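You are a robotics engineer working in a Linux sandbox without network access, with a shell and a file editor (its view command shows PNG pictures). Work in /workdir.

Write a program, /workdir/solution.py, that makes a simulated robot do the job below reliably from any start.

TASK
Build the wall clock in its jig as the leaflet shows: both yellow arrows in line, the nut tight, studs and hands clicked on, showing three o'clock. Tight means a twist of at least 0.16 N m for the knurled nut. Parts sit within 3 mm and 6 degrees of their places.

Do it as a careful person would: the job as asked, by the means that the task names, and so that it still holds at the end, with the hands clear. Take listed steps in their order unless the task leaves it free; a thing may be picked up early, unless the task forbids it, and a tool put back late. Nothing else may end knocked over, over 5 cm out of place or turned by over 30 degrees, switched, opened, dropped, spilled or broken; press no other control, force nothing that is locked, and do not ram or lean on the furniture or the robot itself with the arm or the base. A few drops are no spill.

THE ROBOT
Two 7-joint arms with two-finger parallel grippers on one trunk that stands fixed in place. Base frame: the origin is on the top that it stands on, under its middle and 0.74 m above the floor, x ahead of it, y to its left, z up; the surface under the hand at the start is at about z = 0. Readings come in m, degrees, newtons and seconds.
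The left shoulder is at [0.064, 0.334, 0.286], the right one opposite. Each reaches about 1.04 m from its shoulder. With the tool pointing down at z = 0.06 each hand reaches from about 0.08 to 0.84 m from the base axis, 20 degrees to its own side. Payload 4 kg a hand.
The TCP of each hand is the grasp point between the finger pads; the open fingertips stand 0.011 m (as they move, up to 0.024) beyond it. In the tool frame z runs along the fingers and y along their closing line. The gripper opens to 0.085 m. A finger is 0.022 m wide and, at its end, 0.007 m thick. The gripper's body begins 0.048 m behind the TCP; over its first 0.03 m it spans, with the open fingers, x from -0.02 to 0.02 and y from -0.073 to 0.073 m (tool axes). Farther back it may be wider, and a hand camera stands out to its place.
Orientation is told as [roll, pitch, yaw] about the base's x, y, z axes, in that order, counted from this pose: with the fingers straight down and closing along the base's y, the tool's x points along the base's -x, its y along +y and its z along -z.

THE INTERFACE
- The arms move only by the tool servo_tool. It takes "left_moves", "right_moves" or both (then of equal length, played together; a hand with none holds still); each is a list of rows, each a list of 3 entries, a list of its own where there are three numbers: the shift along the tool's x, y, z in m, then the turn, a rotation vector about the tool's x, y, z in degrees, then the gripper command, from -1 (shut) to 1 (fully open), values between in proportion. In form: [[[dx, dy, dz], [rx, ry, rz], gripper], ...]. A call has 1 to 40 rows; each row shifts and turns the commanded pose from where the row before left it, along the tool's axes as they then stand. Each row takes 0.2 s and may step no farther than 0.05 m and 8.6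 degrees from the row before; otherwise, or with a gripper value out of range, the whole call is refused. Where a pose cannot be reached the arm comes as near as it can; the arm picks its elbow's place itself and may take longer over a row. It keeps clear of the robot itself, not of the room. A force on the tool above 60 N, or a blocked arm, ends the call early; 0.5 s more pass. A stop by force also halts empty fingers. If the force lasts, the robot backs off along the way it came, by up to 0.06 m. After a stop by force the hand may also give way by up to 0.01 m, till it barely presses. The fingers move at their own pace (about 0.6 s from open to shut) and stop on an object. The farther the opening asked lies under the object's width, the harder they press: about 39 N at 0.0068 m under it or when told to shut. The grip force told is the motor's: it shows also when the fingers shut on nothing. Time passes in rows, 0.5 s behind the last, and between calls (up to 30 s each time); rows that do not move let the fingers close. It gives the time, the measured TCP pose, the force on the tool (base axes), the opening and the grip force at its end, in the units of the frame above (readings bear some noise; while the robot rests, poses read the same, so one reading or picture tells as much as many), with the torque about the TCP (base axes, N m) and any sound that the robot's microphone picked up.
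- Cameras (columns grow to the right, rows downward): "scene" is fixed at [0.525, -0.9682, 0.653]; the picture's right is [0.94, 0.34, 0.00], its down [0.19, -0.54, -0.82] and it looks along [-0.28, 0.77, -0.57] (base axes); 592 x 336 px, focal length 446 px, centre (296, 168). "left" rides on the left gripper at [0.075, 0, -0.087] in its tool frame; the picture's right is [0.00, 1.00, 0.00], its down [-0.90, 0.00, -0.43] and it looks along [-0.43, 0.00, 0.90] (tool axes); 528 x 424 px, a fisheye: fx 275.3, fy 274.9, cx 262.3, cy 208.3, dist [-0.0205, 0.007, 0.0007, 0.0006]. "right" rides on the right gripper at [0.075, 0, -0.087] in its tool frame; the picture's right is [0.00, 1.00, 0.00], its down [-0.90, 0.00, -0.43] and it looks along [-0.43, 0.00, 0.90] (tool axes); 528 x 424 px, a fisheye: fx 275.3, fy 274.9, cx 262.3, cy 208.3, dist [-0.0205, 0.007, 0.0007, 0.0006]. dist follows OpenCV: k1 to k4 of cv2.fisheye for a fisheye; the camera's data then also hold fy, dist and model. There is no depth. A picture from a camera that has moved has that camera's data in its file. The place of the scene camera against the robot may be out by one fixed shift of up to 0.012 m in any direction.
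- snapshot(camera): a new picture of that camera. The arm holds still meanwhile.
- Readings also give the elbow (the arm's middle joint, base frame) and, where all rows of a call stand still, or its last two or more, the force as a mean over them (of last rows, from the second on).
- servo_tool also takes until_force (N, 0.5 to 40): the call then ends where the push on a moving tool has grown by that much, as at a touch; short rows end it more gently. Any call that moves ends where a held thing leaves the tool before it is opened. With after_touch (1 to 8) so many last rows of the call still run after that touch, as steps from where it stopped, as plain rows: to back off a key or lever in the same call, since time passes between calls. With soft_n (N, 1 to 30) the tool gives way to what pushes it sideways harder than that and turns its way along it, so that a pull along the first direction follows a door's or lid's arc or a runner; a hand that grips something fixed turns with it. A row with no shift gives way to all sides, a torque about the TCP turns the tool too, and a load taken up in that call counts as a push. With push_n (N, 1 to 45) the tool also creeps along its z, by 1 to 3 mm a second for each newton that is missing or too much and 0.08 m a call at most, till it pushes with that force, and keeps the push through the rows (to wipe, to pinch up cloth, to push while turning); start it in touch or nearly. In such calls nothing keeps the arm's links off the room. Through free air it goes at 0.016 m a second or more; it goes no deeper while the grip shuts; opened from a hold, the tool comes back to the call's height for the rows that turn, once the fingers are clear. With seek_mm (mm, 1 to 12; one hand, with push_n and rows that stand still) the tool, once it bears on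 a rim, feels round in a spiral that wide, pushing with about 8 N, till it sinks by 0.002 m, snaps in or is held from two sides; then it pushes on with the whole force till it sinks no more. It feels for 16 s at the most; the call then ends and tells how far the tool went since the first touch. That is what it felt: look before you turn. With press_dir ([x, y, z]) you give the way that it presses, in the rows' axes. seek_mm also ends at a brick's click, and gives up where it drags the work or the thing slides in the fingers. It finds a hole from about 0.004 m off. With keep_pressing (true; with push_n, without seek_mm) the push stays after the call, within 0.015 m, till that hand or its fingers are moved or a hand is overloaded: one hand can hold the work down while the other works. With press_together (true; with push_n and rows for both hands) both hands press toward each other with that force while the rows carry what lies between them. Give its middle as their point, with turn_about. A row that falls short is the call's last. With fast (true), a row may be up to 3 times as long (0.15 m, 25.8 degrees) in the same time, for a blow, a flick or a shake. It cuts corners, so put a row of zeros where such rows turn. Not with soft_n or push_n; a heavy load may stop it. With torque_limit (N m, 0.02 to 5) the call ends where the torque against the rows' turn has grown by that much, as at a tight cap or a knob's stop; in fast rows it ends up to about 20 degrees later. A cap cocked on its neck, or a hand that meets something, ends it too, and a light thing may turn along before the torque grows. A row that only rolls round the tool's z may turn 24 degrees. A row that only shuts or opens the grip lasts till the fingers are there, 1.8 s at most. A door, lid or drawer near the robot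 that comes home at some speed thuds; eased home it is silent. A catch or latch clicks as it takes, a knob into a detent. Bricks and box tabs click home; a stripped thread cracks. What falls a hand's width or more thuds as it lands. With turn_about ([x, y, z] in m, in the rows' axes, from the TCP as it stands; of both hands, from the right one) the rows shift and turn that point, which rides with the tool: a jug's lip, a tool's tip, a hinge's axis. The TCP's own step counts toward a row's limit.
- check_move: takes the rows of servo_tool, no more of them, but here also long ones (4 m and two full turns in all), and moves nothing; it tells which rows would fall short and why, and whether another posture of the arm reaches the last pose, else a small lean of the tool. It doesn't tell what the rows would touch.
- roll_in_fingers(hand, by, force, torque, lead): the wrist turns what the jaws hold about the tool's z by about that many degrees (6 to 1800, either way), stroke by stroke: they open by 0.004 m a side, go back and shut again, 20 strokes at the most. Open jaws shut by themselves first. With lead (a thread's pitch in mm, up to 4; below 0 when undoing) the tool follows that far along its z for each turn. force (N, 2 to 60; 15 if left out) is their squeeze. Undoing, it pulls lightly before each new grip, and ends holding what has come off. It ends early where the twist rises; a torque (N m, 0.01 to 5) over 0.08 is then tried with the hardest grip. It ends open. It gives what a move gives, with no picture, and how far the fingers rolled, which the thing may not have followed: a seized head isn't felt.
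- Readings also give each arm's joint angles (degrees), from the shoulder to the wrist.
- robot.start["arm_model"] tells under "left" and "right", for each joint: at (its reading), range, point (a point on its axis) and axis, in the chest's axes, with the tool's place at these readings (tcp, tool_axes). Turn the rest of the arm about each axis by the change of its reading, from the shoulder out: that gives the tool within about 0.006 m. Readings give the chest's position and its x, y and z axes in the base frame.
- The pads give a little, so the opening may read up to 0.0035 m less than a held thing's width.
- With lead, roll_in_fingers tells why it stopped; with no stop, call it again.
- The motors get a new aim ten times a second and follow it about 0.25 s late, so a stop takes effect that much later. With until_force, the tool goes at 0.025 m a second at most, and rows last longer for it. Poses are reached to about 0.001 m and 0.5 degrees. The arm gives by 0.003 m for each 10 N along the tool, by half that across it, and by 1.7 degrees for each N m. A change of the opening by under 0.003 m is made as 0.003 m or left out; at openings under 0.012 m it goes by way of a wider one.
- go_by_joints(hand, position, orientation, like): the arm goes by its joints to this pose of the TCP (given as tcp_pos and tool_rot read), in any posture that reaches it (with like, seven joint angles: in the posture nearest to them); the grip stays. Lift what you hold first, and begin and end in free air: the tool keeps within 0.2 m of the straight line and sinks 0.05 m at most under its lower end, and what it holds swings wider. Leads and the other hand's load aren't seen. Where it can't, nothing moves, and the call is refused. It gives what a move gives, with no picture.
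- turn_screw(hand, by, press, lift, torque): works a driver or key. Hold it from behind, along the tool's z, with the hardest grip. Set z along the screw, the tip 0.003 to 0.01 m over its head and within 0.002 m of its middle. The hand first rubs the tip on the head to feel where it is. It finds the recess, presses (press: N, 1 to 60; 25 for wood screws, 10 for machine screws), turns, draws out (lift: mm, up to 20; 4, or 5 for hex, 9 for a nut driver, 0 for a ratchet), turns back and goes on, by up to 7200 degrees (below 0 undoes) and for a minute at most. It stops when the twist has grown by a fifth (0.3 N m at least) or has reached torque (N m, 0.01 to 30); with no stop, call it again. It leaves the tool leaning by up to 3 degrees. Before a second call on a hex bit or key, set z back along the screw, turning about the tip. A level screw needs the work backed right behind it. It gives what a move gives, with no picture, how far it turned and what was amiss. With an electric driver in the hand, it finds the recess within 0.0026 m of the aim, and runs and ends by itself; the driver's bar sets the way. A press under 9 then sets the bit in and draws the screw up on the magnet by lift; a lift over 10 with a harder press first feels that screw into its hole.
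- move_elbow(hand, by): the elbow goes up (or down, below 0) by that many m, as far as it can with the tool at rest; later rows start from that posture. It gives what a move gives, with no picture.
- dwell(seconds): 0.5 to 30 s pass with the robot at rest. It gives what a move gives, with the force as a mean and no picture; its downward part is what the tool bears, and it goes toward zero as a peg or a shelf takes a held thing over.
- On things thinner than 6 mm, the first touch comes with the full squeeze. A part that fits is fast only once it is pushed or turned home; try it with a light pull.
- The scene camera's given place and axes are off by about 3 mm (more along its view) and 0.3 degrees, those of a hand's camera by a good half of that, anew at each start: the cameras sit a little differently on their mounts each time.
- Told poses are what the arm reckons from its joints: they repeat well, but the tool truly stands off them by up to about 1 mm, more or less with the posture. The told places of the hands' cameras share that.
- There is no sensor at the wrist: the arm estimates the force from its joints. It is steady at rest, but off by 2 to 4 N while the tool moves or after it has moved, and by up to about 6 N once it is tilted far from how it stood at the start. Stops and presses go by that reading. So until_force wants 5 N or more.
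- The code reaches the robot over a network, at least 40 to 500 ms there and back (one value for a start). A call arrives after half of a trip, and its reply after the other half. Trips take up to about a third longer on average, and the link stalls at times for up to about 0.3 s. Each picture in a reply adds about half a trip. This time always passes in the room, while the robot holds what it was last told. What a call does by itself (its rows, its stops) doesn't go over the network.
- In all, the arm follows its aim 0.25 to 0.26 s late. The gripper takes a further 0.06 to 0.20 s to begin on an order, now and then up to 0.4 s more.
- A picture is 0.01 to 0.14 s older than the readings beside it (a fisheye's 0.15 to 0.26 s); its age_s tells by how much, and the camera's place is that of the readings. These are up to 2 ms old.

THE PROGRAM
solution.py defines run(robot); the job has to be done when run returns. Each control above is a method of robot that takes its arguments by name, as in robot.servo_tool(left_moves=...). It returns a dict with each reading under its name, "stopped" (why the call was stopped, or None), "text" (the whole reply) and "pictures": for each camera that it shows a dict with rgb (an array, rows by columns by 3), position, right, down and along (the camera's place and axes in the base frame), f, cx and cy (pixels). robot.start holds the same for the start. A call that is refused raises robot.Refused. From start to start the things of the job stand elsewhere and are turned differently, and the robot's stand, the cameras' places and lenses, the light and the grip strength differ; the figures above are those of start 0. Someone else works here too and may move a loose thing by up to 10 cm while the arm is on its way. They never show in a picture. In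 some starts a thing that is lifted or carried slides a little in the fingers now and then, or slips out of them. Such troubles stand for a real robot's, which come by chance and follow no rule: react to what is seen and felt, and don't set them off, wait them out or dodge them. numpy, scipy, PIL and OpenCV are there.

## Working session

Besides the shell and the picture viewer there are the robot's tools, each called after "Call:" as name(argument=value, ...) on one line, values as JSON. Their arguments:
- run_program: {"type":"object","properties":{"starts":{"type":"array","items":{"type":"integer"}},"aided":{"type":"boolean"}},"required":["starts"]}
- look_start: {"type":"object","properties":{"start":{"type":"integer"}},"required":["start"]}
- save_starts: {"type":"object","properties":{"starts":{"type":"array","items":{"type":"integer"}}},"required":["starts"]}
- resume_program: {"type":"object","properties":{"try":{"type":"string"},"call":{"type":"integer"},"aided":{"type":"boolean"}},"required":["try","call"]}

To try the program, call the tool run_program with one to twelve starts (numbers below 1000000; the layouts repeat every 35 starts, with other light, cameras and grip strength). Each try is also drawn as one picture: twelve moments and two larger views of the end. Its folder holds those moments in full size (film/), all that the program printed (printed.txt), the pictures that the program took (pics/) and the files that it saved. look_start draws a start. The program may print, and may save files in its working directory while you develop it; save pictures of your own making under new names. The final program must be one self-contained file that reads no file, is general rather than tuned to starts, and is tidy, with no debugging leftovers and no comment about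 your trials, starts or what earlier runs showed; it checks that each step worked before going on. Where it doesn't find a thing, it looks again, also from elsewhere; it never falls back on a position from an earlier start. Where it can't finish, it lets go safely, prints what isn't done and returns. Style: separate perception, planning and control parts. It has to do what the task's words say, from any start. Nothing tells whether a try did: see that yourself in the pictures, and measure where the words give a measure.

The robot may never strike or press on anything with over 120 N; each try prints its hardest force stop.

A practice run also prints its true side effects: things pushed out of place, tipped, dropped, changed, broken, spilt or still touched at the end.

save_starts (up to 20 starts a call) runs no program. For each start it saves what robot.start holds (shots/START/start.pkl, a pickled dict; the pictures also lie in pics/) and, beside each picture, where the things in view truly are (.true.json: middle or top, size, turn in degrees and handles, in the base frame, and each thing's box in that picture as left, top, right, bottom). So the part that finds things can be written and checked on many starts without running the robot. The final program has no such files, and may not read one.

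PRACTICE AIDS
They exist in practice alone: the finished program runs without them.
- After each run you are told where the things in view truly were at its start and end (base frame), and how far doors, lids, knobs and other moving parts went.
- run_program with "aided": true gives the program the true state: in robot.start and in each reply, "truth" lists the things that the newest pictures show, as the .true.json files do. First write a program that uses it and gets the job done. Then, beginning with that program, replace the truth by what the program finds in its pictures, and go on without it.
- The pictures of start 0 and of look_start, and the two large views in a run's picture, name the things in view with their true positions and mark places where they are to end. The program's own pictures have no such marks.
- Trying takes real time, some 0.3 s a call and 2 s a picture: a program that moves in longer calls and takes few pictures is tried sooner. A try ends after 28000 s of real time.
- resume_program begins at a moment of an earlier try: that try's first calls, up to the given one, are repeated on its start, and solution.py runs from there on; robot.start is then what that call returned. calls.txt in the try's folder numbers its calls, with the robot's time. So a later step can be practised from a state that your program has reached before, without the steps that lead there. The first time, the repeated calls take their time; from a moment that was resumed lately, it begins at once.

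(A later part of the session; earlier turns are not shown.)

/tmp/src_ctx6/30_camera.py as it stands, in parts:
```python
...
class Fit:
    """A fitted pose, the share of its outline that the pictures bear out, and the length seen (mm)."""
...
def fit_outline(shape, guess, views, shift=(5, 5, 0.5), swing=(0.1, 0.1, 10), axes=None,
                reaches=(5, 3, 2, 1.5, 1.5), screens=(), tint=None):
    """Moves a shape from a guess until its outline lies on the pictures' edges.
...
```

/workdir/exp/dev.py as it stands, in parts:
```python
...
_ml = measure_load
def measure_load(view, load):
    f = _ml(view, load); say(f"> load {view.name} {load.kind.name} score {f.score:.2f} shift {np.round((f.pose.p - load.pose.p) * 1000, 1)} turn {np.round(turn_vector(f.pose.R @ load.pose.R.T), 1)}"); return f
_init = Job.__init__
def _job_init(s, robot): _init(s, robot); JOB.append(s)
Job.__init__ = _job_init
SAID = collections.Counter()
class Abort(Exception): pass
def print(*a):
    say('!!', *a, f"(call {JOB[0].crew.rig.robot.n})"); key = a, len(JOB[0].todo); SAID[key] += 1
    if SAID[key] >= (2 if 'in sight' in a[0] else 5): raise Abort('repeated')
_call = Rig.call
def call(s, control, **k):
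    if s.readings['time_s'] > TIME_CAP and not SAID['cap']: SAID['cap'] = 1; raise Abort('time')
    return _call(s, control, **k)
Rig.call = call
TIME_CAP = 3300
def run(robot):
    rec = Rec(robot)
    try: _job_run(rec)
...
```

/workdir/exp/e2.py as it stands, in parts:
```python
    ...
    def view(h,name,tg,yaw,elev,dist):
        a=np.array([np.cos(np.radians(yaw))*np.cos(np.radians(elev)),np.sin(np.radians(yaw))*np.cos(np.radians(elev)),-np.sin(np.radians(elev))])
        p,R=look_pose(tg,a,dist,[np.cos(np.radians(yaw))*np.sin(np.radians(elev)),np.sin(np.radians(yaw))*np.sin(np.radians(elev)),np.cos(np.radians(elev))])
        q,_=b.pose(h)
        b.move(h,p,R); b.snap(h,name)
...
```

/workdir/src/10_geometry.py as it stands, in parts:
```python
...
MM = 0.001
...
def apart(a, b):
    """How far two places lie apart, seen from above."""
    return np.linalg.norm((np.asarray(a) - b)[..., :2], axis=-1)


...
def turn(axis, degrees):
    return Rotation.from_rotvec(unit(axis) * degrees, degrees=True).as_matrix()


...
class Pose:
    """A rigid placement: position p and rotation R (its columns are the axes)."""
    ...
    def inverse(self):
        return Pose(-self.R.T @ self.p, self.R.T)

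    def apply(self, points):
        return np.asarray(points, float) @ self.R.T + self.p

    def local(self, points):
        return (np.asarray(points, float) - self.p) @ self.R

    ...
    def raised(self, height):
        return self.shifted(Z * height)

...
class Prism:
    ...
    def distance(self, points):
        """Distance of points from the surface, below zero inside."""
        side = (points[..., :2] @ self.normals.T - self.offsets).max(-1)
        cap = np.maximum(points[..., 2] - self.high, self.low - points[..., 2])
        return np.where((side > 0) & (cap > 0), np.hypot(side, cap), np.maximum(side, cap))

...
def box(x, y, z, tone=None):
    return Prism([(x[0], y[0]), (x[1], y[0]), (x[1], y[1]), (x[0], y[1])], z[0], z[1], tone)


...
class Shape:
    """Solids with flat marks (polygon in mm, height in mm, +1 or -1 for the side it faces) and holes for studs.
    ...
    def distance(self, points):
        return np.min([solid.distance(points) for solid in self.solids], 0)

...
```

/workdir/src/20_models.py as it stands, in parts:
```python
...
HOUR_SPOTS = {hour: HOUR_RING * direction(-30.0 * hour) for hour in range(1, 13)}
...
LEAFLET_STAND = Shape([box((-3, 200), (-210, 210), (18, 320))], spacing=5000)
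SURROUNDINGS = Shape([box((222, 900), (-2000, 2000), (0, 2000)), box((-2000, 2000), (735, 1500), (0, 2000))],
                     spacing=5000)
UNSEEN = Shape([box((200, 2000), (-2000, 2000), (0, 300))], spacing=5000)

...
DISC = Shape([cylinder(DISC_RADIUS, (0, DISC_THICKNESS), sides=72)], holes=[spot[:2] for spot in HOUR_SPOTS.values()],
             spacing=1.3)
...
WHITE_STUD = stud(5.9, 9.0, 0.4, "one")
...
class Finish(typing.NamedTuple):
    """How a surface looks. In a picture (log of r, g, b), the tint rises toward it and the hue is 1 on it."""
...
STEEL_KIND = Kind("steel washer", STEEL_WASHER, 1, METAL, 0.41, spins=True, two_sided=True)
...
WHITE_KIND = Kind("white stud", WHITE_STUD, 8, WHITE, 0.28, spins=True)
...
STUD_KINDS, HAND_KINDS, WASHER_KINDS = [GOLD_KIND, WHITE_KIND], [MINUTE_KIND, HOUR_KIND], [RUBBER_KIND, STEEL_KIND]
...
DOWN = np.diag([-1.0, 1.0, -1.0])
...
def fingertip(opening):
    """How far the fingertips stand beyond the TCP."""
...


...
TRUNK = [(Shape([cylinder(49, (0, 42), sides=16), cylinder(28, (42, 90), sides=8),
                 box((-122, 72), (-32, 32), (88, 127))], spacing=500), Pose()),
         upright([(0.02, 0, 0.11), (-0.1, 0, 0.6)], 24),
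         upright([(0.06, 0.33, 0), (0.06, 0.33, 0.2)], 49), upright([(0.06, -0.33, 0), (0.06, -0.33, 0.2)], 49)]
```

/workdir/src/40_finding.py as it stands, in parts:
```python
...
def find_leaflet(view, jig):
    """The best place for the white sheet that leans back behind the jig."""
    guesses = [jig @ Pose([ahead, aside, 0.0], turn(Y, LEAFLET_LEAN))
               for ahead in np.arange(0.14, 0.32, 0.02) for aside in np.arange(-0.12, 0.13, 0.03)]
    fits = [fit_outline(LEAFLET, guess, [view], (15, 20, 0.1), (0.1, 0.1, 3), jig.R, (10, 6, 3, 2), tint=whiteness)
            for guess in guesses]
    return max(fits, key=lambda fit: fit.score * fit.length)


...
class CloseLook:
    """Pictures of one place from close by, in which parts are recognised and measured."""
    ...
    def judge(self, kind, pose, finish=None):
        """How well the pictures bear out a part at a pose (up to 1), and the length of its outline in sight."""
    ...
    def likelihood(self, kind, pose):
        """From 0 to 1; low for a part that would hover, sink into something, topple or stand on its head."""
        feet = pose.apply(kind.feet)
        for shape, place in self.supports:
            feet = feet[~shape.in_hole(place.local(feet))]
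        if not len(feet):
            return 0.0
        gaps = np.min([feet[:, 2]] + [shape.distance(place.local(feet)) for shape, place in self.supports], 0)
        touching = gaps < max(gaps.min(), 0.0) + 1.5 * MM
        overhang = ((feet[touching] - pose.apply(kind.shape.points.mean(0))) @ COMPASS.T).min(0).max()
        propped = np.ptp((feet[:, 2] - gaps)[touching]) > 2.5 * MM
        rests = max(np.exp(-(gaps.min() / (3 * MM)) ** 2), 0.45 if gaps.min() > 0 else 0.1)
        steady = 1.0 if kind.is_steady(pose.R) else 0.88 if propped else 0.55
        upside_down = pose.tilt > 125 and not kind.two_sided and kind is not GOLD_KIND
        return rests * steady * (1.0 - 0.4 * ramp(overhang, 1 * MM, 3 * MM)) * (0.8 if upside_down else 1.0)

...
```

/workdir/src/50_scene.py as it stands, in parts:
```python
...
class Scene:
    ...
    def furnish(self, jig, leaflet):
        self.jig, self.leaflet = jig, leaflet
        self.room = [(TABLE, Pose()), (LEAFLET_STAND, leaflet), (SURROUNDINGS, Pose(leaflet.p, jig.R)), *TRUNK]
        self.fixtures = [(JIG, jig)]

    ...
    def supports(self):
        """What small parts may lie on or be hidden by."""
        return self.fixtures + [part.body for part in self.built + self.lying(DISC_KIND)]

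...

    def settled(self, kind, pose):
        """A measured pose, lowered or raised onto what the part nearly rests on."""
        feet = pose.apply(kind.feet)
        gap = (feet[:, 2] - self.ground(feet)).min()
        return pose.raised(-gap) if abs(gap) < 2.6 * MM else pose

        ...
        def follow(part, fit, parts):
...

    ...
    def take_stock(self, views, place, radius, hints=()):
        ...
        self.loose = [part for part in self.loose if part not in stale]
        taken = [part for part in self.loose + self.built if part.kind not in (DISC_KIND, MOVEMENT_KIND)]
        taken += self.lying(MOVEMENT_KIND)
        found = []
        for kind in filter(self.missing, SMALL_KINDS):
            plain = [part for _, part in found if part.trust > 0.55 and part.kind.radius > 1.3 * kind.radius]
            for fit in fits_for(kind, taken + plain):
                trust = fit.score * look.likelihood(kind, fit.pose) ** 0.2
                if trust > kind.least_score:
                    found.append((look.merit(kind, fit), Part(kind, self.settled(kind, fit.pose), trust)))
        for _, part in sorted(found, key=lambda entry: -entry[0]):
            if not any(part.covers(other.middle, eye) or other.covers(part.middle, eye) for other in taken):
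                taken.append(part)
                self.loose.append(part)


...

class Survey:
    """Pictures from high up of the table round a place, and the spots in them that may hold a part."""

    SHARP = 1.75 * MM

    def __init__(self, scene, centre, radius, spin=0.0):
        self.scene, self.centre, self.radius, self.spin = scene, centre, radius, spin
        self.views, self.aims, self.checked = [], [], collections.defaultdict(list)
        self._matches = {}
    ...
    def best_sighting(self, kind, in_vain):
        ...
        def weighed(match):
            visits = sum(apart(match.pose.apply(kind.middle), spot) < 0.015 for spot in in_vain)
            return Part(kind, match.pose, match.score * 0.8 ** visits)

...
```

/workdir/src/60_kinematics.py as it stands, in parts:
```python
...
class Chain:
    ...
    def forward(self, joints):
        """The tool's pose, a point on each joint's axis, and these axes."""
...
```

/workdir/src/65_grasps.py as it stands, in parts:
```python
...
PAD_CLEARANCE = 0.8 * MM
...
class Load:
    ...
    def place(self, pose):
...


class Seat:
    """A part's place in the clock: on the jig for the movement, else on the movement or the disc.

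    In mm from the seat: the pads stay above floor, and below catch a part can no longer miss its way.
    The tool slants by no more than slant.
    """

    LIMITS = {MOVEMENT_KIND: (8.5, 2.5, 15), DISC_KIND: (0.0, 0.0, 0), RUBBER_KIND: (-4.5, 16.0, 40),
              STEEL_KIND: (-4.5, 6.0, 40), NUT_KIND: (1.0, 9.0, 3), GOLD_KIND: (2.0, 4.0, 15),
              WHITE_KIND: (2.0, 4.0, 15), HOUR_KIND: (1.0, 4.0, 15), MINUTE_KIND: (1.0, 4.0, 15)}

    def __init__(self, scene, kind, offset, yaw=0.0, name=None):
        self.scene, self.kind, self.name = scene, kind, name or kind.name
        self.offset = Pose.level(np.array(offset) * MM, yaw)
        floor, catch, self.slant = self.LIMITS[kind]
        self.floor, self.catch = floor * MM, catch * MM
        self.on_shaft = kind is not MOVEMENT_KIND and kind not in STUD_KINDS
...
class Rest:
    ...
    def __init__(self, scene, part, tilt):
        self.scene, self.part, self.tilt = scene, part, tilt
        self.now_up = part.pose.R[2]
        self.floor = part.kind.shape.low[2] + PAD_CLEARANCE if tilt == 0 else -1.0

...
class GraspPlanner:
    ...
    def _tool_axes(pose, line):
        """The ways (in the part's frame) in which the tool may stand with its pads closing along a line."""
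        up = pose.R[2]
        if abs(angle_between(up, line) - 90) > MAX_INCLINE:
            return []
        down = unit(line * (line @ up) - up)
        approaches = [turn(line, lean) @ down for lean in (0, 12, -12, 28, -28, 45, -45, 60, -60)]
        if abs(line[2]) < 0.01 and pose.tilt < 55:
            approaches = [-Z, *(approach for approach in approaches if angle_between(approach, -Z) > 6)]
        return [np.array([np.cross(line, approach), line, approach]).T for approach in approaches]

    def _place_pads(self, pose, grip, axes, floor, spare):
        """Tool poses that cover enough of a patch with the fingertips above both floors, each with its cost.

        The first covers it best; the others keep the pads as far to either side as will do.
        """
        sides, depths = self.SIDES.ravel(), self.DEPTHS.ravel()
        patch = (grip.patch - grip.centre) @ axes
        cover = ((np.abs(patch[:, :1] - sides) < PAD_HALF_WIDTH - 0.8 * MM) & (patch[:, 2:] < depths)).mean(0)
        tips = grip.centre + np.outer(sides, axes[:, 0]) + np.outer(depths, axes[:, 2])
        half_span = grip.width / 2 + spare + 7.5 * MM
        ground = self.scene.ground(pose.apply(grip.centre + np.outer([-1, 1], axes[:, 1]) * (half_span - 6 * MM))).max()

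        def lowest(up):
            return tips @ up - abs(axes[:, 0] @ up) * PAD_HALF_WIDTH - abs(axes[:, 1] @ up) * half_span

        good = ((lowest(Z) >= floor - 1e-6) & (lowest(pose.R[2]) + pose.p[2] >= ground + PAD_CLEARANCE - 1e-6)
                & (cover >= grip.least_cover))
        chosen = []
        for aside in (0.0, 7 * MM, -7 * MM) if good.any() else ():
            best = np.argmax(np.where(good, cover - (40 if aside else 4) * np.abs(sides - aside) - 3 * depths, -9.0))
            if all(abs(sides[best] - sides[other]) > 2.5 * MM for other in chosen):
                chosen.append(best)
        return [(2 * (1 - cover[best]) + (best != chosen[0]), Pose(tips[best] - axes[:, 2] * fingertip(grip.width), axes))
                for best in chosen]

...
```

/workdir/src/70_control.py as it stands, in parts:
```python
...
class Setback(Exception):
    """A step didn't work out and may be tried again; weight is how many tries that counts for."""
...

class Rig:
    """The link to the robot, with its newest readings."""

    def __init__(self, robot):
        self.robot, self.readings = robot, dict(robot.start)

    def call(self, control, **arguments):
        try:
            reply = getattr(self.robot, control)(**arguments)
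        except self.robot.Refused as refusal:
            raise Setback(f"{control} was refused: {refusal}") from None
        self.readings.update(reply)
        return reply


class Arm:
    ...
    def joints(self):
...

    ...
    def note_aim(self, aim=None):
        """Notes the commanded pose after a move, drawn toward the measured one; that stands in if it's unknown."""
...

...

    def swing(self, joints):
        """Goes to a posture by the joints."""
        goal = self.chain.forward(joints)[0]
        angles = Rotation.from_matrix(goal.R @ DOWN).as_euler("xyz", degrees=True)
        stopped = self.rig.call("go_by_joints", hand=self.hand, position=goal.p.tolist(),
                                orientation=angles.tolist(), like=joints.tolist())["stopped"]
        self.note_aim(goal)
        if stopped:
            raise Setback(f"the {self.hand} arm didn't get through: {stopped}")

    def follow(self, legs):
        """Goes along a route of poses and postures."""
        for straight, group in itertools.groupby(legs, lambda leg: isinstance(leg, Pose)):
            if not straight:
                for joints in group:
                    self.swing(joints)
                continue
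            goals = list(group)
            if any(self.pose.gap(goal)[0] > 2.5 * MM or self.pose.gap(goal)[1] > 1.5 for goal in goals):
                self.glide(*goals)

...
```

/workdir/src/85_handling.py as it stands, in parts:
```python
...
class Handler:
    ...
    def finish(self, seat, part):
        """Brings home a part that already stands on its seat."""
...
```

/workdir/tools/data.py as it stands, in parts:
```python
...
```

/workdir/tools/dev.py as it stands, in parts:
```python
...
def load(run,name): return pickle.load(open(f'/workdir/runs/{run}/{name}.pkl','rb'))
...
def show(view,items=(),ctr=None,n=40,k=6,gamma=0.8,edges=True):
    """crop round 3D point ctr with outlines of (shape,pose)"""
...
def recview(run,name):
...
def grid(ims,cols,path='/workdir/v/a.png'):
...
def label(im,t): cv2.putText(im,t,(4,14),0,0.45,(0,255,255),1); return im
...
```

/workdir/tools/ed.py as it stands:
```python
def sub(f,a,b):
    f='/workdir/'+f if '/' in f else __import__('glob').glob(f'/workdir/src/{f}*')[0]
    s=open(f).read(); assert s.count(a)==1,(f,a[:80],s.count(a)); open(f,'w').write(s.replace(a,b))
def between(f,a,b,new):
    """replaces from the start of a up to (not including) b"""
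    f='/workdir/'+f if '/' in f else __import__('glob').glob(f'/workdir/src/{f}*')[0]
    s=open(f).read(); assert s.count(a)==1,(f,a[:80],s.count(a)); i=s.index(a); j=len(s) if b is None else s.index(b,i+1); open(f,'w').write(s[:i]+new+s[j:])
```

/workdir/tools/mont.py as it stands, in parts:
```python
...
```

```bash
cd /workdir && grep -ah 'refused' runs/02[6-9]*/log.txt runs/03*/log.txt | cut -c1-400 | sort | uniq -c | sort -rn | head; cat exp/rec.py; cat tools/sim.py | head -120
```

```text
      4 !! Setback: go_by_joints was refused: it found no way there; nothing moved. (call 555)
      2 !! Setback: go_by_joints was refused: it found no way there; nothing moved. (call 868)
      2 !! Setback: go_by_joints was refused: it found no way there; nothing moved. (call 459)
      2 !! Setback: go_by_joints was refused: it found no way there; nothing moved. (call 407)
      1 no last look go_by_joints was refused: it found no way there; nothing moved
      1 !! Setback: go_by_joints was refused: it found no way there; nothing moved. (call 866)
      1 !! Setback: go_by_joints was refused: it found no way there; nothing moved. (call 865)
      1 !! Setback: go_by_joints was refused: it found no way there; nothing moved. (call 864)
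      1 !! Setback: go_by_joints was refused: it found no way there; nothing moved. (call 554)
      1 !! Setback: go_by_joints was refused: it found no way there; nothing moved. (call 458)
import pickle, time, os, traceback
np.set_printoptions(suppress=True, linewidth=200, precision=2)
LOG = open('log.txt', 'w')
def say(*a):
    LOG.write(' '.join(map(str, a)) + '\n'); LOG.flush()
class Rec:
    def __init__(s, robot):
        s.r = robot; s.Refused = robot.Refused; s.n = 0; s.start = dict(robot.start); s.truth = {}; s.last_truth = None
    def __getattr__(s, name):
        def f(**kw):
            try: rep = getattr(s.r, name)(**kw)
            except s.r.Refused as e: say('  REFUSED', name, e); raise
            s.n += 1
            if name == 'snapshot': s.last_truth = rep.get('truth')
            hands = [h for h in ('left', 'right') if h + '_moves' in kw or kw.get('hand') == h]
            opt = {k: v for k, v in kw.items() if 'moves' not in k and k not in ('position', 'orientation', 'like', 'hand')}
            say(f"  #{s.n} {name} {opt} t={rep.get('time_s')}", *[f"{h[0]} n={len(kw.get(h+'_moves',[]))} p={np.array(rep[h+'_tcp_pos'])*1000} r={rep[h+'_tool_rot']} F={rep[h+'_wrist_force']} w={rep[h+'_width']} g={rep[h+'_gripper_force']} q={np.round(rep[h+'_joint angles']).astype(int)}" for h in hands], rep['stopped'] or '')
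            extra = [l for l in rep['text'].split('\n') if not l.startswith(('left_', 'right_', 'time_s', 'chest', 'truth')) and 'joints allow' not in l]
            if name != 'snapshot' and extra: say('     TEXT', ' | '.join(extra)[:500])
            return rep
        return f
_look = Arm.look
def look(self):
    v = _look(self); rec = self.rig.robot; pic = dict(self.rig.readings['pictures'][self.hand])
    pic['png'] = cv2.imencode('.png', np.asarray(pic.pop('rgb'), np.uint8))[1]
    v.name = f'v{rec.n:04d}'
    pickle.dump(dict(pic=pic, tool=(v.tool.p, v.tool.R), cam=(v.camera.p, v.camera.R), opening=v.opening, truth=rec.last_truth, hand=self.hand), open(v.name + '.pkl', 'wb'))
    return v
Arm.look = look
"""sim.py RUNINDEX...: the job on a kinematic stand-in with ideal perception (scenes of run 021)"""
exec(open('/workdir/tools/data.py').read())
for f in sorted(glob.glob('/workdir/src/[7-9]*.py')): exec(compile(open(f).read(),f,'exec'))
out={**pickle.load(open('/tmp/t10_0.pkl','rb')),**pickle.load(open('/tmp/t10_1.pkl','rb'))}; KK={k.name:k for k in KN.values()}
class Fake:
    class Refused(Exception): pass
    def __init__(s,st):
        s.start=start(st); s.d=dict(s.start); s.c={h:Chain(s.start,h) for h in('left','right')}
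        s.q={h:np.array(s.start[h+'_joint angles']) for h in s.c}; s.n=0; s.rolls=0
    def rep(s,**k):
        s.n+=1
        for h in s.c:
            T=s.c[h].forward(s.q[h])[0]; s.d[h+'_tcp_pos']=T.p.tolist(); s.d[h+'_tool_rot']=Rotation.from_matrix(T.R@DOWN).as_euler('xyz',degrees=True).round(1).tolist(); s.d[h+'_joint angles']=s.q[h].tolist()
        return {**s.d,'text':'snap','stopped':None,**k}
    def servo_tool(s,**kw):
        for h in s.c:
            rows=kw.get(h+'_moves')
            if not rows: continue
            T=s.c[h].forward(s.q[h])[0]
            for d,r,g in rows:
                assert np.linalg.norm(d)<=0.05 and np.linalg.norm(r)<=(24 if r[0]==r[1]==0 else 8.6) and len(rows)<=40,(d,r,len(rows))
                T=T@Pose(d,Rotation.from_rotvec(r,degrees=True).as_matrix()); s.d[h+'_width']=(g+1)/2*0.085
                q=s.c[h].track(s.q[h],T)
                if q is not None: s.q[h]=q
        s.d['time_s']+=0.9+0.2*len(kw.get('left_moves') or kw.get('right_moves'))
        return s.rep()
    def go_by_joints(s,hand,position,orientation,like):
        s.d['time_s']+=max(2.6,np.abs(s.q[hand]-like).max()/20); s.q[hand]=np.array(like); return s.rep()
    def roll_in_fingers(s,**k): s.rolls+=1; s.d['time_s']+=30; return s.rep(stopped='twist' if s.rolls>5 else None)
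    def __getattr__(s,n): s.d['time_s']+=1; return lambda **k: s.rep()
Arm.holds=lambda s,w:True; Arm.is_laden=True
def stock(s,views,place,radius,hints):
    for p in list(s.loose):
        if apart(p.middle,place)<radius and not p.measured:
            pose=p.pose
            if p.kind in HAND_KINDS and abs(pose.tilt-TOPPLING)<2: pose=Pose.level(pose.p*[1,1,0],pose.yaw)
            f=pose.apply(p.kind.feet); pose=pose.raised(-(f[:,2]-s.ground(f)).min()); s.loose.remove(p); s.loose.append(Part(p.kind,pose,0.8))
Scene.take_stock=stock; Scene.confirm=lambda s,p,v:True; Scene.refit_clock=lambda s,*a:True; Scene.find_on_seat=lambda s,k,p,v:Fit(p,1)
measure_load=lambda v,l:Fit(l.pose,1); measure_disc=lambda v,p,*a:Fit(p,1)
fit_outline=lambda sh,g,*a,**k:Fit(g.raised(max(0,.052-g.p[2])),1)
Finder._search=lambda *a:None; Handler._press=lambda s,arm,seat,part:s._build_in(part,seat.pose)
_co=Handler.carry_out
def co(s,t):
    g=t.goal; J=s.scene.jig
    if os.environ.get('V'): print(' ',t.part.kind.name,'at',np.round(J.local(t.part.middle)*1000),'tilt %.0f'%t.part.pose.tilt,'->',g.name if isinstance(g,Seat) else f'rest {g.tilt}',t.arm.hand,'cost %.1f slant %.0f spare %.1f'%(t.cost,t.grasp.slant,t.grasp.spare*1000),flush=True)
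    _co(s,t)
Handler.carry_out=co
_sh=Handler.shove
def sh(s,part):
    t=time.time(); st=s.planner.stroke(part); print('  shove',part.kind.name,np.round(s.scene.jig.local(part.middle)*1000),'tilt %.0f'%part.pose.tilt,st and np.round(s.scene.jig.R.T@(st[2][2].p-st[2][1].p)*1000),'%.1fs'%(time.time()-t))
    r=_sh(s,part)
    if r: part.pose=part.pose.shifted(unit(st[2][2].p-st[2][1].p)*SHOVE) if part.kind.spins else Pose.level(part.pose.p+unit(st[2][2].p-st[2][1].p)*SHOVE,part.pose.yaw)
    return r
Handler.shove=sh
import os
for i in sys.argv[1:]:
    r='021_start'+i; d,sc0=scene_of(r); f=Fake(int(i)); job=Job(f); sc=job.scene; sc.__dict__.update(sc0.__dict__); t=time.time()
    sc.fixtures.append((PEDESTAL,Pose(sc.loose[0].pose.p*[1,1,0])))
    sc.loose+=[Part(KK[n],Pose(p,Rr),tr) for n,p,Rr,tr in out[r][0] if n!='disc']
    job.todo=[s for n,s in enumerate(job.todo) if sum(x.kind is s.kind for x in job.todo[:n])<len(sc.lying(s.kind))]
    job.finder.find_jig=job.finder.take_inventory=lambda:True
    try: job.prepare(); job.build()
    except Setback as e: print('giving up',e)
    job.withdraw(); print(i,'todo',[s.name for s in job.todo],'sim %.0f s, calls %d, cpu %.0f'%(f.d['time_s'],f.n,time.time()-t),flush=True)
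```

```bash
cd /workdir && cat tools/dev.py; cat tools/stock.py; sed -n 1,120p src/60_kinematics.py
```

```text
import glob, pickle, sys, json, time
for f in sorted(glob.glob('/workdir/src/[1-6]*.py')): exec(compile(open(f).read(),f,'exec'))
sys.path.insert(0,'/workdir/tools')
from mont import mont
np.set_printoptions(suppress=True,linewidth=160)
def load(run,name): return pickle.load(open(f'/workdir/runs/{run}/{name}.pkl','rb'))
def start(s): return pickle.load(open(f'/workdir/shots/{s}/start.pkl','rb'))
M0=Pose(MOUNT.p+np.array([-0.72,-0.41,-0.6])*MM, MOUNT.R@turn([0.27,-0.146,-0.04],0.31).T)
def oldview(run,name,mount=None):
    d=load(run,name); h=d['cam']
    T=Pose(d[h+'_tcp_pos'],Rotation.from_euler('xyz',d[h+'_tool_rot'],degrees=True).as_matrix()@DOWN)
    v=View(d['pic'],T@(mount or M0),T,d[h+'_width']); v.raw=d['pic']['rgb']; return v
def show(view,items=(),ctr=None,n=40,k=6,gamma=0.8,edges=True):
    """crop round 3D point ctr with outlines of (shape,pose)"""
    im=(getattr(view,'raw',None)/255. if hasattr(view,'raw') else view.rgb)[...,::-1]
    im=(255*np.clip(im/max(0.4,np.percentile(im,99.5)),0,1)**gamma).astype(np.uint8)
    if ctr is None: x0=y0=0
    else:
        u=view.project(np.asarray(ctr,float)); x0,y0=int(np.clip(u[0],0,im.shape[1]))-n,int(np.clip(u[1],0,im.shape[0]))-n
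        im=cv2.copyMakeBorder(im,n,n,n,n,0)[y0+n:y0+3*n,x0+n:x0+3*n]
    im=cv2.resize(im,None,fx=k,fy=k,interpolation=cv2.INTER_CUBIC)
    for it in items:
        e=Edges(view,it[0],it[1],1.5,tint=it[2] if len(it)>2 else None)
        if len(e.points)==0: continue
        for p,a in zip(e.pixels,e.agreement()):
            q=(p-(x0,y0)+0.5)*k-0.5
            cv2.circle(im,(int(round(q[0])),int(round(q[1]))),1 if k>=2 else 0,(0,255,0) if a>0.4 else (255,0,255),-1)
    return im
def tri(views,pix):
    A=np.zeros((3,3)); b=np.zeros(3)
    for v,u in zip(views,pix):
        d=v.ray(np.array(u,float)); M=np.eye(3)-np.outer(d,d); A+=M; b+=M@v.camera.p
    return np.linalg.solve(A,b)
def measure(make,x0,views,sig=None,reaches=(4,3,2,1.5,1.5,1.5),tint=None):
    """make(x)->list of (shape,pose); fits parameters x by edges (sample counts must not change for small steps)"""
    x=np.array(x0,float); sig=np.full(len(x),3.0) if sig is None else np.array(sig,float)
    for reach in reaches:
        H=np.diag(sig**-2.0); g=-(x-x0)/sig**2; base=make(x); alt=[make(x+np.eye(len(x))[i]*1e-4) for i in range(len(x))]
        for j,(sh,po) in enumerate(base):
            W=po.apply(sh.points); dW=np.array([(a[j][1].apply(a[j][0].points)-W)/1e-4 if len(a[j][0].points)==len(W) else W*0 for a in alt])
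            for v in views:
                e=Edges(v,sh,po,reach,[b for i,b in enumerate(base) if i!=j],tint)
                if not len(e.points): continue
                idx=np.argmin(((e.points[:,None]-W[None])**2).sum(-1),1)
                J=np.einsum('pnk,nk->np',dW[:,idx],e.gradient); w=e.weights(0.6*reach)
                H+=J.T@(J*w[:,None]); g+=J.T@(w*e.offsets)
        x+=np.linalg.solve(H,g)
    return x
def labview(run,name):
    d=load(run,name); v=View(d['pic'],Pose(*d['cam']),Pose(*d['tool']),d['opening']); v.raw=d['pic']['rgb']; return v
def recview(run,name):
    d=load(run,name); pic=dict(d['pic']); pic['rgb']=cv2.imdecode(pic.pop('png'),-1)
    v=View(pic,Pose(*d['cam']),Pose(*d['tool']),d['opening']); v.raw=pic['rgb']; v.truth=d['truth']; v.name=name; v.hand=d['hand']; return v
def state(run,call=None):
    fs=sorted(glob.glob(f'/workdir/runs/{run}/state*.pkl'))
    if call is not None: fs=[f for f in fs if int(f[-8:-4])<=call] or fs[:1]
    d=pickle.load(open(fs[-1],'rb')); G=globals(); sc=Scene(); sc.furnish(Pose(*d['jig']),Pose(*d['leaflet']))
    sc.fixtures=[(G[n],Pose(*p)) for n,p in d['fixtures']]; sc.loose=[Part(G[n],Pose(*p),t,m) for n,p,t,m in d['loose']]; sc.built=[Part(G[n],Pose(*p)) for n,p in d['built']]
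    sc.saved=d; return sc
def tr(view,name=''):
    t=view.truth or []; t=t.get('things',t) if isinstance(t,dict) else t
    return [x for x in t if name in x['name']]
def grid(ims,cols,path='/workdir/v/a.png'):
    h=max(i.shape[0] for i in ims); w=max(i.shape[1] for i in ims); rows=(len(ims)+cols-1)//cols; out=np.zeros((rows*h,cols*w,3),np.uint8)
    for n,i in enumerate(ims): out[n//cols*h:n//cols*h+i.shape[0],n%cols*w:n%cols*w+i.shape[1]]=i
    cv2.imwrite(path,out)
def label(im,t): cv2.putText(im,t,(4,14),0,0.45,(0,255,255),1); return im
TN={'clock movement':MOVEMENT_KIND,'rubber washer':RUBBER_KIND,'steel washer':STEEL_KIND,'knurled nut':NUT_KIND,'gold hour stud':GOLD_KIND,'white hour stud':WHITE_KIND,'hour hand':HOUR_KIND,'minute hand':MINUTE_KIND}
def stocks(run):
    import re; out=[]
    for l in open(f'/workdir/runs/{run}/log.txt'):
        m=re.match(r"> stock (\[.*?\]) at \[(.*?)\]",l)
        if m: out.append((eval(m[1]),np.array(m[2].split(),float)*MM))
    return out
def crew_of(run,call):
    """a Crew standing as it did at the checkpoint before a call (for planning only)"""
    G=globals()
    if 'Crew' not in G:
        for f in sorted(glob.glob('/workdir/src/[7-9]*.py')): exec(compile(open(f).read(),f,'exec'),G)
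    sc=state(run,call); st=dict(start(int(run.split('start')[1])%35))
    class R: start=st
    cr=Crew(Rig(R),sc)
    import re; qs=dict(zip('lr',sc.saved['joints']))
    for l in open(f'/workdir/runs/{run}/log.txt'):
        m=re.match(r'  #(\d+) ',l)
        if m and sc.saved['call']<int(m[1])<=call:
            for h,w,q in re.findall(r' ([lr]) n=\d+ .*?w=([\d.]+) .*?q=\[(.*?)\]',l): qs[h]=np.array(q.split(),float); cr.rig.readings[{'l':'left','r':'right'}[h]+'_width']=float(w)
    for a,q,m in zip((cr.left,cr.right),qs.values(),sc.saved['mounts']):
        T=a.chain.forward(q)[0]; a.mount=Pose(*m)
        cr.rig.readings.update({a.hand+'_joint angles':q,a.hand+'_tcp_pos':T.p,a.hand+'_tool_rot':Rotation.from_matrix(T.R@DOWN).as_euler('xyz',degrees=True)})
        if a.hand in sc.saved['parked']: cr.parked.add(a)
        if a.hand==sc.saved['active']: cr.active=a
    return cr
def who(points,bodies,radius=0):
    names={id(v):k for k,v in globals().items() if isinstance(v,Shape)}
    return [names.get(id(b[0]),n) for n,b in enumerate(bodies) if touches(points,[b],radius)]
def why(cr,part,goal,spare=0.006,n=8):
    pl=GraspPlanner(cr); part.pose=tidy_pose(part.kind,part.pose); gs=sorted(pl._grasps(part,goal,spare),key=lambda g:g[0]); print(len(gs),'grasps')
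    for arm in cr.arms():
        m=cr.planner(arm,but=part); res=collections.Counter()
        for c,g in gs:
            T=part.pose@g.tool; hit=set().union(*[who(p.apply(g.probes),m.bodies+[m.column]) for p in (T,backed(T,.02),backed(T,.045),T.raised(LIFT))])
            if hit: res['hand '+str(hit)]+=1; continue
            qs=list(arm.chain.postures(backed(T,STAND_OFF)))
            if not qs: res['no posture']+=1; continue
            q=m.posture_for(backed(T,STAND_OFF),[T,T.raised(LIFT)])
            if q is None: res['links '+str(who(arm.chain.limbs(qs[0])[1],m.bodies,m.LINK_RADIUS+.008))]+=1; continue
            res['ok' if any(pl.landings(m,goal,g,q)) else 'no landing']+=1
        print(arm.hand,res.most_common(n),'bodies',len(m.bodies))
def escape(cr,arm,q=None):
    m=cr.mover(arm); q=arm.joints if q is None else q; T,l=arm.chain.limbs(q)
    print(arm.hand,np.round(q),'at',np.round(T.p*1000),'lean %.0f'%angle_between(T.axis,-Z),'links',who(l,m.bodies,m.LINK_RADIUS),who(l,m.bodies,m.LINK_RADIUS+.008),'hand',who(T.apply(m.probes),m.bodies+[m.column]),who(T.apply(m.probes),m.bodies+[m.column],0.008))
    for h in (0.02,0.05,0.1,0.2,0.3):
        t=arm.chain.follow(q,[T.raised(h)])
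        if t is None: print('   up',h,'no follow'); break
        T2,l2=arm.chain.limbs(t[-1]); print('   up',h,who(l2,m.bodies,m.LINK_RADIUS),who(T2.apply(m.probes),m.bodies+[m.column],0.008))
exec(open('/workdir/tools/miss.py').read().split("if __name__")[0])
for a in sys.argv[1:]:
    r,n,name=a.split(':'); r='025_start'+r if '_' not in r else r; ns,pl=pair_of(r,n); t=thing_of(r,n,name); c=np.array(t['centre']); kind=TN[t['name']]
    sc=state(r,int(n[1:])); vs=[recview(r,m) for m in ns]; place=sc.jig.apply(pl); sc.loose=[p for p in sc.loose if p.kind is DISC_KIND]; t0=time.time()
    R=np.eye(3) if kind.spins else turn(Z,t['yaw']+90); sc.take_stock(vs,place,0.05,[Part(kind,Pose(place-R@kind.middle,R))] if apart(place,c)<0.012 else [])
    print(a,'tilt',t['tilt'],'%.1fs'%(time.time()-t0),[f'{p.kind.name} {apart(p.middle,c)*1000:.0f}mm t{p.pose.tilt:.0f} {p.trust:.2f}' for p in sc.loose if p.kind is not DISC_KIND])


# ======================================================================================
# Planning: kinematics, clearance and routes
# ======================================================================================

JOINT_MARGIN = 3.0
SWING_TO_MAST, REARMOST = 112.0, -0.06
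CRUISE_HEIGHTS = (0.15, 0.25, 0.36)
SIGHT = np.array([-np.sin(np.radians(13.0)), 0.0, np.cos(np.radians(13.0))])


def tool_down(camera_side, lean=0.0):
    """The tool's axes with the fingers down, leaning toward the side on which the camera rides."""
    return turn(Z, camera_side + 180.0) @ DOWN @ turn(Y, lean)


def viewpoint(target, distance, axes):
    """The tool's pose from which its camera sees a target clear of the fingers."""
    return Pose(target - axes @ (MOUNT.p + distance * SIGHT), axes)


class Chain:
    """The joints of one arm (degrees), from the shoulder to the wrist."""

    def __init__(self, start, hand):
        model = start["arm_model"][hand]
        chest = Pose(start["chest position"], orthonormal(np.array(start["chest axes"], float).T))
        self.limits = np.array(model["range"], float)
        self.limits[0, 1] = min(self.limits[0, 1], SWING_TO_MAST)
        self._anchor(chest @ Pose(model["tcp"], orthonormal(np.array(model["tool_axes"], float).T)),
                     chest.apply(model["point"]), unit(np.array(model["axis"], float) @ chest.R.T))
        self._anchor(*self.forward(-np.array(model["at"], float)))
        self.shoulder = np.r_[self.points[0, :2], self.points[1, 2]]
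        self.upper, self.lower = np.diff(self.points[1::2, 2])
        self.wrist_to_tool = self.tool.p[2] - self.points[5, 2]
        self.senses = np.sign(self.axes.sum(1))

    def _anchor(self, tool, points, axes):
        self.tool, self.points, self.axes = tool, points, axes
        self.spin = np.cross(np.eye(3)[None], axes[:, None])
        self.spin_twice = self.spin @ self.spin

    def forward(self, joints):
        """The tool's pose, a point on each joint's axis, and these axes."""
        angles = np.radians(joints)[:, None, None]
        steps = np.eye(3) + np.sin(angles) * self.spin + (1 - np.cos(angles)) * self.spin_twice
        rotation, shift = np.eye(3), np.zeros(3)
        points, axes = np.empty((7, 3)), np.empty((7, 3))
        for i, step in enumerate(steps):
            points[i], axes[i] = rotation @ self.points[i] + shift, rotation @ self.axes[i]
            rotation = rotation @ step
            shift = points[i] - rotation @ self.points[i]
        return Pose(shift, rotation) @ self.tool, points, axes

    def margin(self, joints):
        return float(np.minimum(joints - self.limits[:, 0], self.limits[:, 1] - joints).min())

    def track(self, joints, goal, margin=JOINT_MARGIN):
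        """The joints that reach a near goal with the least motion, as the arm does it; else None."""
        for _ in range(12):
            tool, points, axes = self.forward(joints)
            swing = goal.R @ tool.R.T
            error = np.r_[goal.p - tool.p, 0.15 * (swing - swing.T)[(2, 0, 1), (1, 2, 0)]]
            if np.linalg.norm(error) < 0.3 * MM:
                return joints if self.margin(joints) >= margin else None
            jacobian = np.vstack([np.cross(axes, tool.p - points).T, 0.3 * axes.T])
            step = np.degrees(jacobian.T @ np.linalg.solve(jacobian @ jacobian.T + 1e-5 * np.eye(6), error))
            joints = joints + step * min(1.0, 15.0 / np.abs(step).max())
        return None

    def follow(self, joints, goals):
        """The postures along straight tool moves through the goals; None if the arm can't follow."""
        trail, here = [], self.forward(joints)[0]
        margin = JOINT_MARGIN if self.margin(joints) >= JOINT_MARGIN else self.margin(joints) - 2.0
        for goal in goals:
            distance, angle = here.gap(goal)
            count = int(max(distance / 0.025, angle / 10.0)) + 1
            for share in np.arange(1, count + 1) / count:
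                before, joints = joints, self.track(joints, here.toward(goal, share), margin)
                if joints is None or np.abs(joints - before).max() > 25.0:
                    return None
                trail.append(joints)
            here = goal
        return trail

    def _rough_postures(self, goal, swivel):
        reach = goal.p - goal.axis * self.wrist_to_tool - self.shoulder
        cosine = (reach @ reach - self.upper ** 2 - self.lower ** 2) / (2 * self.upper * self.lower)
        if abs(cosine) >= 1.0:
            return
        elbow = np.degrees(np.arccos(cosine))
        folded = turn(Z, swivel) @ (self.upper * Z + self.lower * turn(Y, elbow) @ Z)
        ahead = reach[0] ** 2 + reach[1] ** 2 - folded[1] ** 2
        if ahead <= 0.0:
            return
        lean = np.degrees(np.arctan2(np.sqrt(ahead), reach[2]) - np.arctan2(folded[0], folded[2]))
        base = wrap(heading(reach) - heading([np.sqrt(ahead), folded[1]]))
        forearm = turn(Z, base) @ turn(Y, lean) @ turn(Z, swivel) @ turn(Y, elbow)
        wrist = forearm.T @ goal.R @ self.tool.R.T
        bend = angle_between(wrist[:, 2], Z)
        for sense in (1.0, -1.0):
            roll = heading(sense * wrist[:, 2])
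            spin = heading((turn(Y, -sense * bend) @ turn(Z, -roll) @ wrist)[:, 0])
            yield np.array([base, lean, swivel, elbow, roll, sense * bend, spin]) * self.senses

    def strain(self, joints):
        """How awkward a posture is: twisted limbs and joints near their stops."""
        room = np.minimum(joints - self.limits[:, 0], self.limits[:, 1] - joints)
        return float((joints[2] / 60) ** 2 + (joints[4] / 130) ** 2 + (np.maximum(0.0, 1 - room / 20) ** 2).sum() * 2)

    def effort(self, joints, posture):
        """What it costs to go from one posture into another."""
        return self.strain(posture) + float(np.abs(posture - joints).max()) / 150.0

    def postures(self, goal, swivels=(0, 25, -25, 50, -50, 75, -75)):
        """Postures that put the tool at the goal, the easiest first."""
        rough = [joints for swivel in swivels for joints in self._rough_postures(goal, swivel)
                 if self.margin(joints) > 0.0]
        for joints in sorted(rough, key=self.strain):
```

```bash
cd /workdir && grep -a '^> load.*white' runs/026_start*/log.txt | cut -c1-150
```

```text
runs/026_start0/log.txt:> load v0413 white stud score 0.10 shift [-2.4 -0.1 -0. ] turn [-0.   1.  -0.1]
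runs/026_start0/log.txt:> load v0456 white stud score 0.03 shift [-0.6 -0.4  3.9] turn [-0.1  0.1 -0.8]
runs/026_start0/log.txt:> load v0604 white stud score 0.27 shift [-0.1  0.2 -0. ] turn [ 0.  -0.7 -0. ]
runs/026_start0/log.txt:> load v0817 white stud score 0.27 shift [-0.1 -0.6  0. ] turn [-0.1  2.6  0.3]
runs/026_start14/log.txt:> load v0427 white stud score 0.00 shift [-0.2 -0.  -0. ] turn [-0.   0.1 -0. ]
runs/026_start4/log.txt:> load v0550 white stud score 0.27 shift [-1.5  0.1  3.9] turn [ 0.   1.1 -0. ]
```

```bash
cd /workdir && cat > /tmp/t1.py <<'E'
exec(open('/workdir/tools/dev.py').read())
ims=[]
for r,n in [(0,'v0413'),(0,'v0456'),(0,'v0604'),(0,'v0817'),(14,'v0427'),(4,'v0550')]:
    v=recview(f'026_start{r}',n); P=v.tool@Pose([0,0,fingertip(.012)+.002],turn(X,180))
    ims.append(label(show(v,[],P.apply(Z*.003),30,6,gamma=0.6),f'{r} {n}'))
grid(ims,3)
E
python3 /tmp/t1.py
```

```text
(no output)
```

View /workdir/v/a.png

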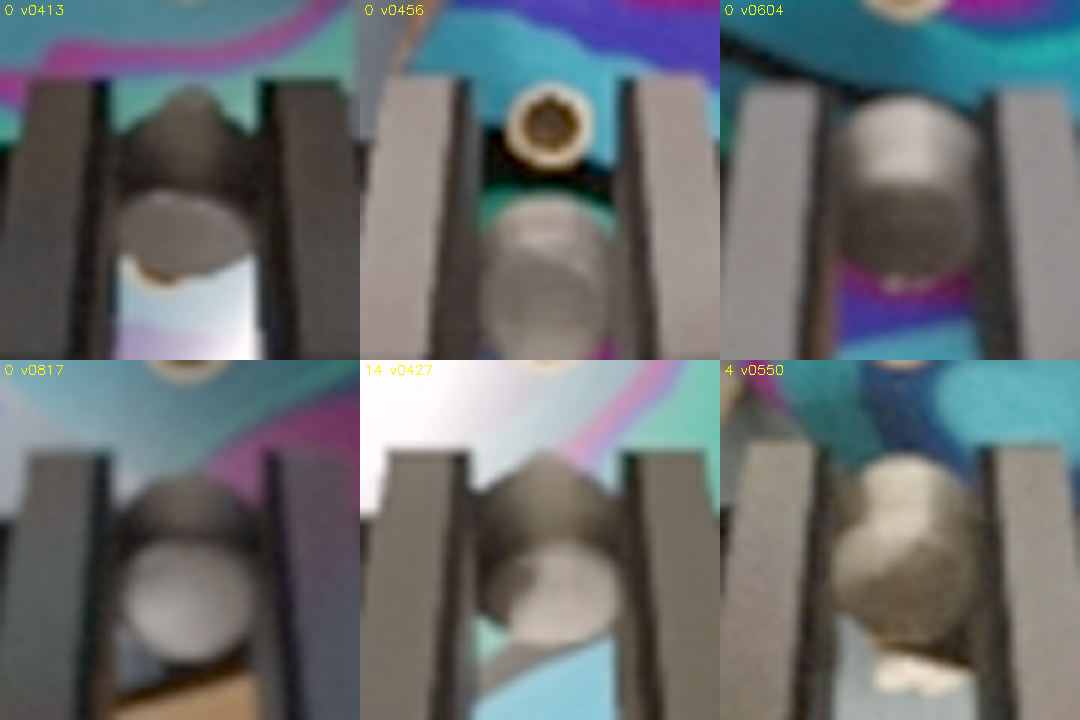

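```bash
cd /workdir && cat > /tmp/e.py <<'E'
exec(open('/workdir/tools/ed.py').read())
# 1 refusals
sub('70','''class Rig:
    """The link''','''class Refusal(Setback):
    """The robot refused a call; nothing has moved."""


class Rig:
    """The link''')
sub('70','raise Setback(f"{control} was refused','raise Refusal(f"{control} was refused')
between('70','    def swing(self, joints):','    def follow(self, legs)','''    def swing(self, joints, halvings=2):
        """Goes to a posture by the joints, in shorter legs if the robot refuses a long one."""
        goal = self.chain.forward(joints)[0]
        angles = Rotation.from_matrix(goal.R @ DOWN).as_euler("xyz", degrees=True)
        try:
            stopped = self.rig.call("go_by_joints", hand=self.hand, position=goal.p.tolist(),
                                    orientation=angles.tolist(), like=joints.tolist())["stopped"]
        except Refusal:
            if not halvings:
                raise
            self.swing((self.joints + joints) / 2, halvings - 1)
            return self.swing(joints, halvings - 1)
        self.note_aim(goal)
        if stopped:
            raise Setback(f"the {self.hand} arm didn't get through: {stopped}")

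''')
# 2, 4 grasps
sub('65','(0, 12, -12, 28, -28, 45, -45, 60, -60)','(0, 12, -12, 31, -31, 45, -45, 58, -58)')
sub('65','PAD_HALF_WIDTH - 0.8 * MM)','PAD_HALF_WIDTH - 2 * MM)')
sub('65','part.kind.shape.low[2] + PAD_CLEARANCE if tilt == 0','part.kind.shape.low[2] if tilt == 0')
sub('65','''RUBBER_KIND: (-4.5, 16.0, 40),
              STEEL_KIND: (-4.5, 6.0, 40),''','''RUBBER_KIND: (-7.0, 16.0, 60),
              STEEL_KIND: (-7.0, 6.0, 60),''')
# 3 room
sub('20','''SURROUNDINGS = Shape([box((222, 900), (-2000, 2000), (0, 2000)), box((-2000, 2000), (735, 1500), (0, 2000))],
                     spacing=5000)
''','''BACK_WALL = Shape([box((222, 900), (-2000, 2000), (0, 2000))], spacing=5000)
SIDE_WALL = Shape([box((-2000, 2000), (745, 1500), (0, 2000))], spacing=5000)
''')
sub('50','(SURROUNDINGS, Pose(leaflet.p, jig.R)), *TRUNK]','(BACK_WALL, Pose(leaflet.p, jig.R)),\n                     (SIDE_WALL, jig), *TRUNK]')
sub('40','np.arange(-0.12, 0.13, 0.03)','np.arange(-0.18, 0.19, 0.03)')
# 5, 6
sub('40','''        if not len(feet):
            return 0.0
        gaps = np.min([feet[:, 2]] + [shape.distance(place.local(feet)) for shape, place in self.supports], 0)
''','''        gaps = np.min([feet[:, 2]] + [shape.distance(place.local(feet)) for shape, place in self.supports], 0)
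        if not len(feet) or gaps.min() < -4.5 * MM:
            return 0.0
''')
sub('40','0.88 if propped else 0.55','0.88 if propped else 0.55 if pose.tilt > 25 else 0.25')
sub('50','''    def settled(self''','''    def over_hole(self, point):
        """Whether a point lies over one of the disc's holes, whose rings look much like white studs."""
        holes = np.array(list(HOUR_SPOTS.values())) * MM
        return any(apart(pose.apply(holes), point).min() < 8 * MM for shape, pose in self.supports() if shape is DISC)

    def settled(self''')
sub('50','''                if trust > kind.least_score:
''','''                if trust > kind.least_score + 0.2 * self.over_hole(fit.pose.p):
''')
sub('50','''match.score * 0.8 ** visits)''','''match.score * 0.8 ** (visits + 2 * self.scene.over_hole(match.pose.p)))''')
# 7
between('50','def measure_load(','class Survey','''def measure_load(view, load):
    """A held part's pose in the tool frame, as it shows between the fingers; it may have slid down in them."""
    look, kind = CloseLook([view], []), load.kind
    swing = (6, 4, 3) if kind in WASHER_KINDS else (0.4, 2.5, 3)

    def option(slide, reach, tint):
        guess = (view.tool @ load.pose).raised(-slide * MM)
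        pose = fit_outline(kind.shape, guess, [view], (2, 0.4, 0.3 + 0.1 * slide), swing, view.tool.R,
                           (reach, 3, 2, 1.5, 1.5), tint=tint).pose
        fit = Fit(view.tool.inverse() @ pose, look.judge(kind, pose, Finish(tint)).score)
        return fit.score * np.exp(-(apart(pose.p, guess.p) / (6 * MM)) ** 2) * (0.85 if slide else 1.0), fit

    slides = () if kind in WASHER_KINDS else np.arange(2, min(10, kind.shape.high[2] / MM - 1), 2)
    return max((option(slide, reach, tint) for slide, reach in [(0, 3), (0, 7), *((slide, 3) for slide in slides)]
                for tint in {None, kind.finish.tint}), key=lambda entry: entry[0])[1]


''')
E
python3 /tmp/e.py && cat > /tmp/t1.py <<'E'
exec(open('/workdir/tools/dev.py').read())
ims=[]
class L: pass
for r,n in [(0,'v0413'),(0,'v0456'),(0,'v0604'),(0,'v0817'),(14,'v0427'),(4,'v0550')]:
    v=recview(f'026_start{r}',n); l=L(); l.kind=WHITE_KIND; l.pose=Pose([-.0065 if n=='v0456' else 0,0,fingertip(.012)+.002],turn(X,180))
    f=measure_load(v,l); print(r,n,'%.2f'%f.score,np.round((f.pose.p-l.pose.p)*1000,1),np.round(f.pose.tilt))
    ims.append(label(show(v,[(WHITE_STUD,v.tool@f.pose)],(v.tool@l.pose).apply(Z*.003),30,6,gamma=0.6),f'{r} {n}'))
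grid(ims,3)
E
python3 /tmp/t1.py; grep -n 'room\[1\]\[1\]\|room\[1\]\|room\[2' src/*.py exp/dev.py | head
```

```text
0 v0413 0.15 [-0.  -0.1  0. ] 180.0
0 v0456 0.00 [-1.1 -0.   5.8] 179.0
0 v0604 0.33 [0.4 0.2 0. ] 179.0
0 v0817 0.47 [-0.8  0.2  0. ] 178.0
14 v0427 0.33 [0.2 0.  0. ] 180.0
4 v0550 0.35 [ 0.4 -0.   0. ] 179.0
exp/dev.py:9:    return dict(jig=P(sc.jig), leaflet=P(sc.room[1][1]), fixtures=[(names[id(s)], P(p)) for s, p in sc.fixtures],
```

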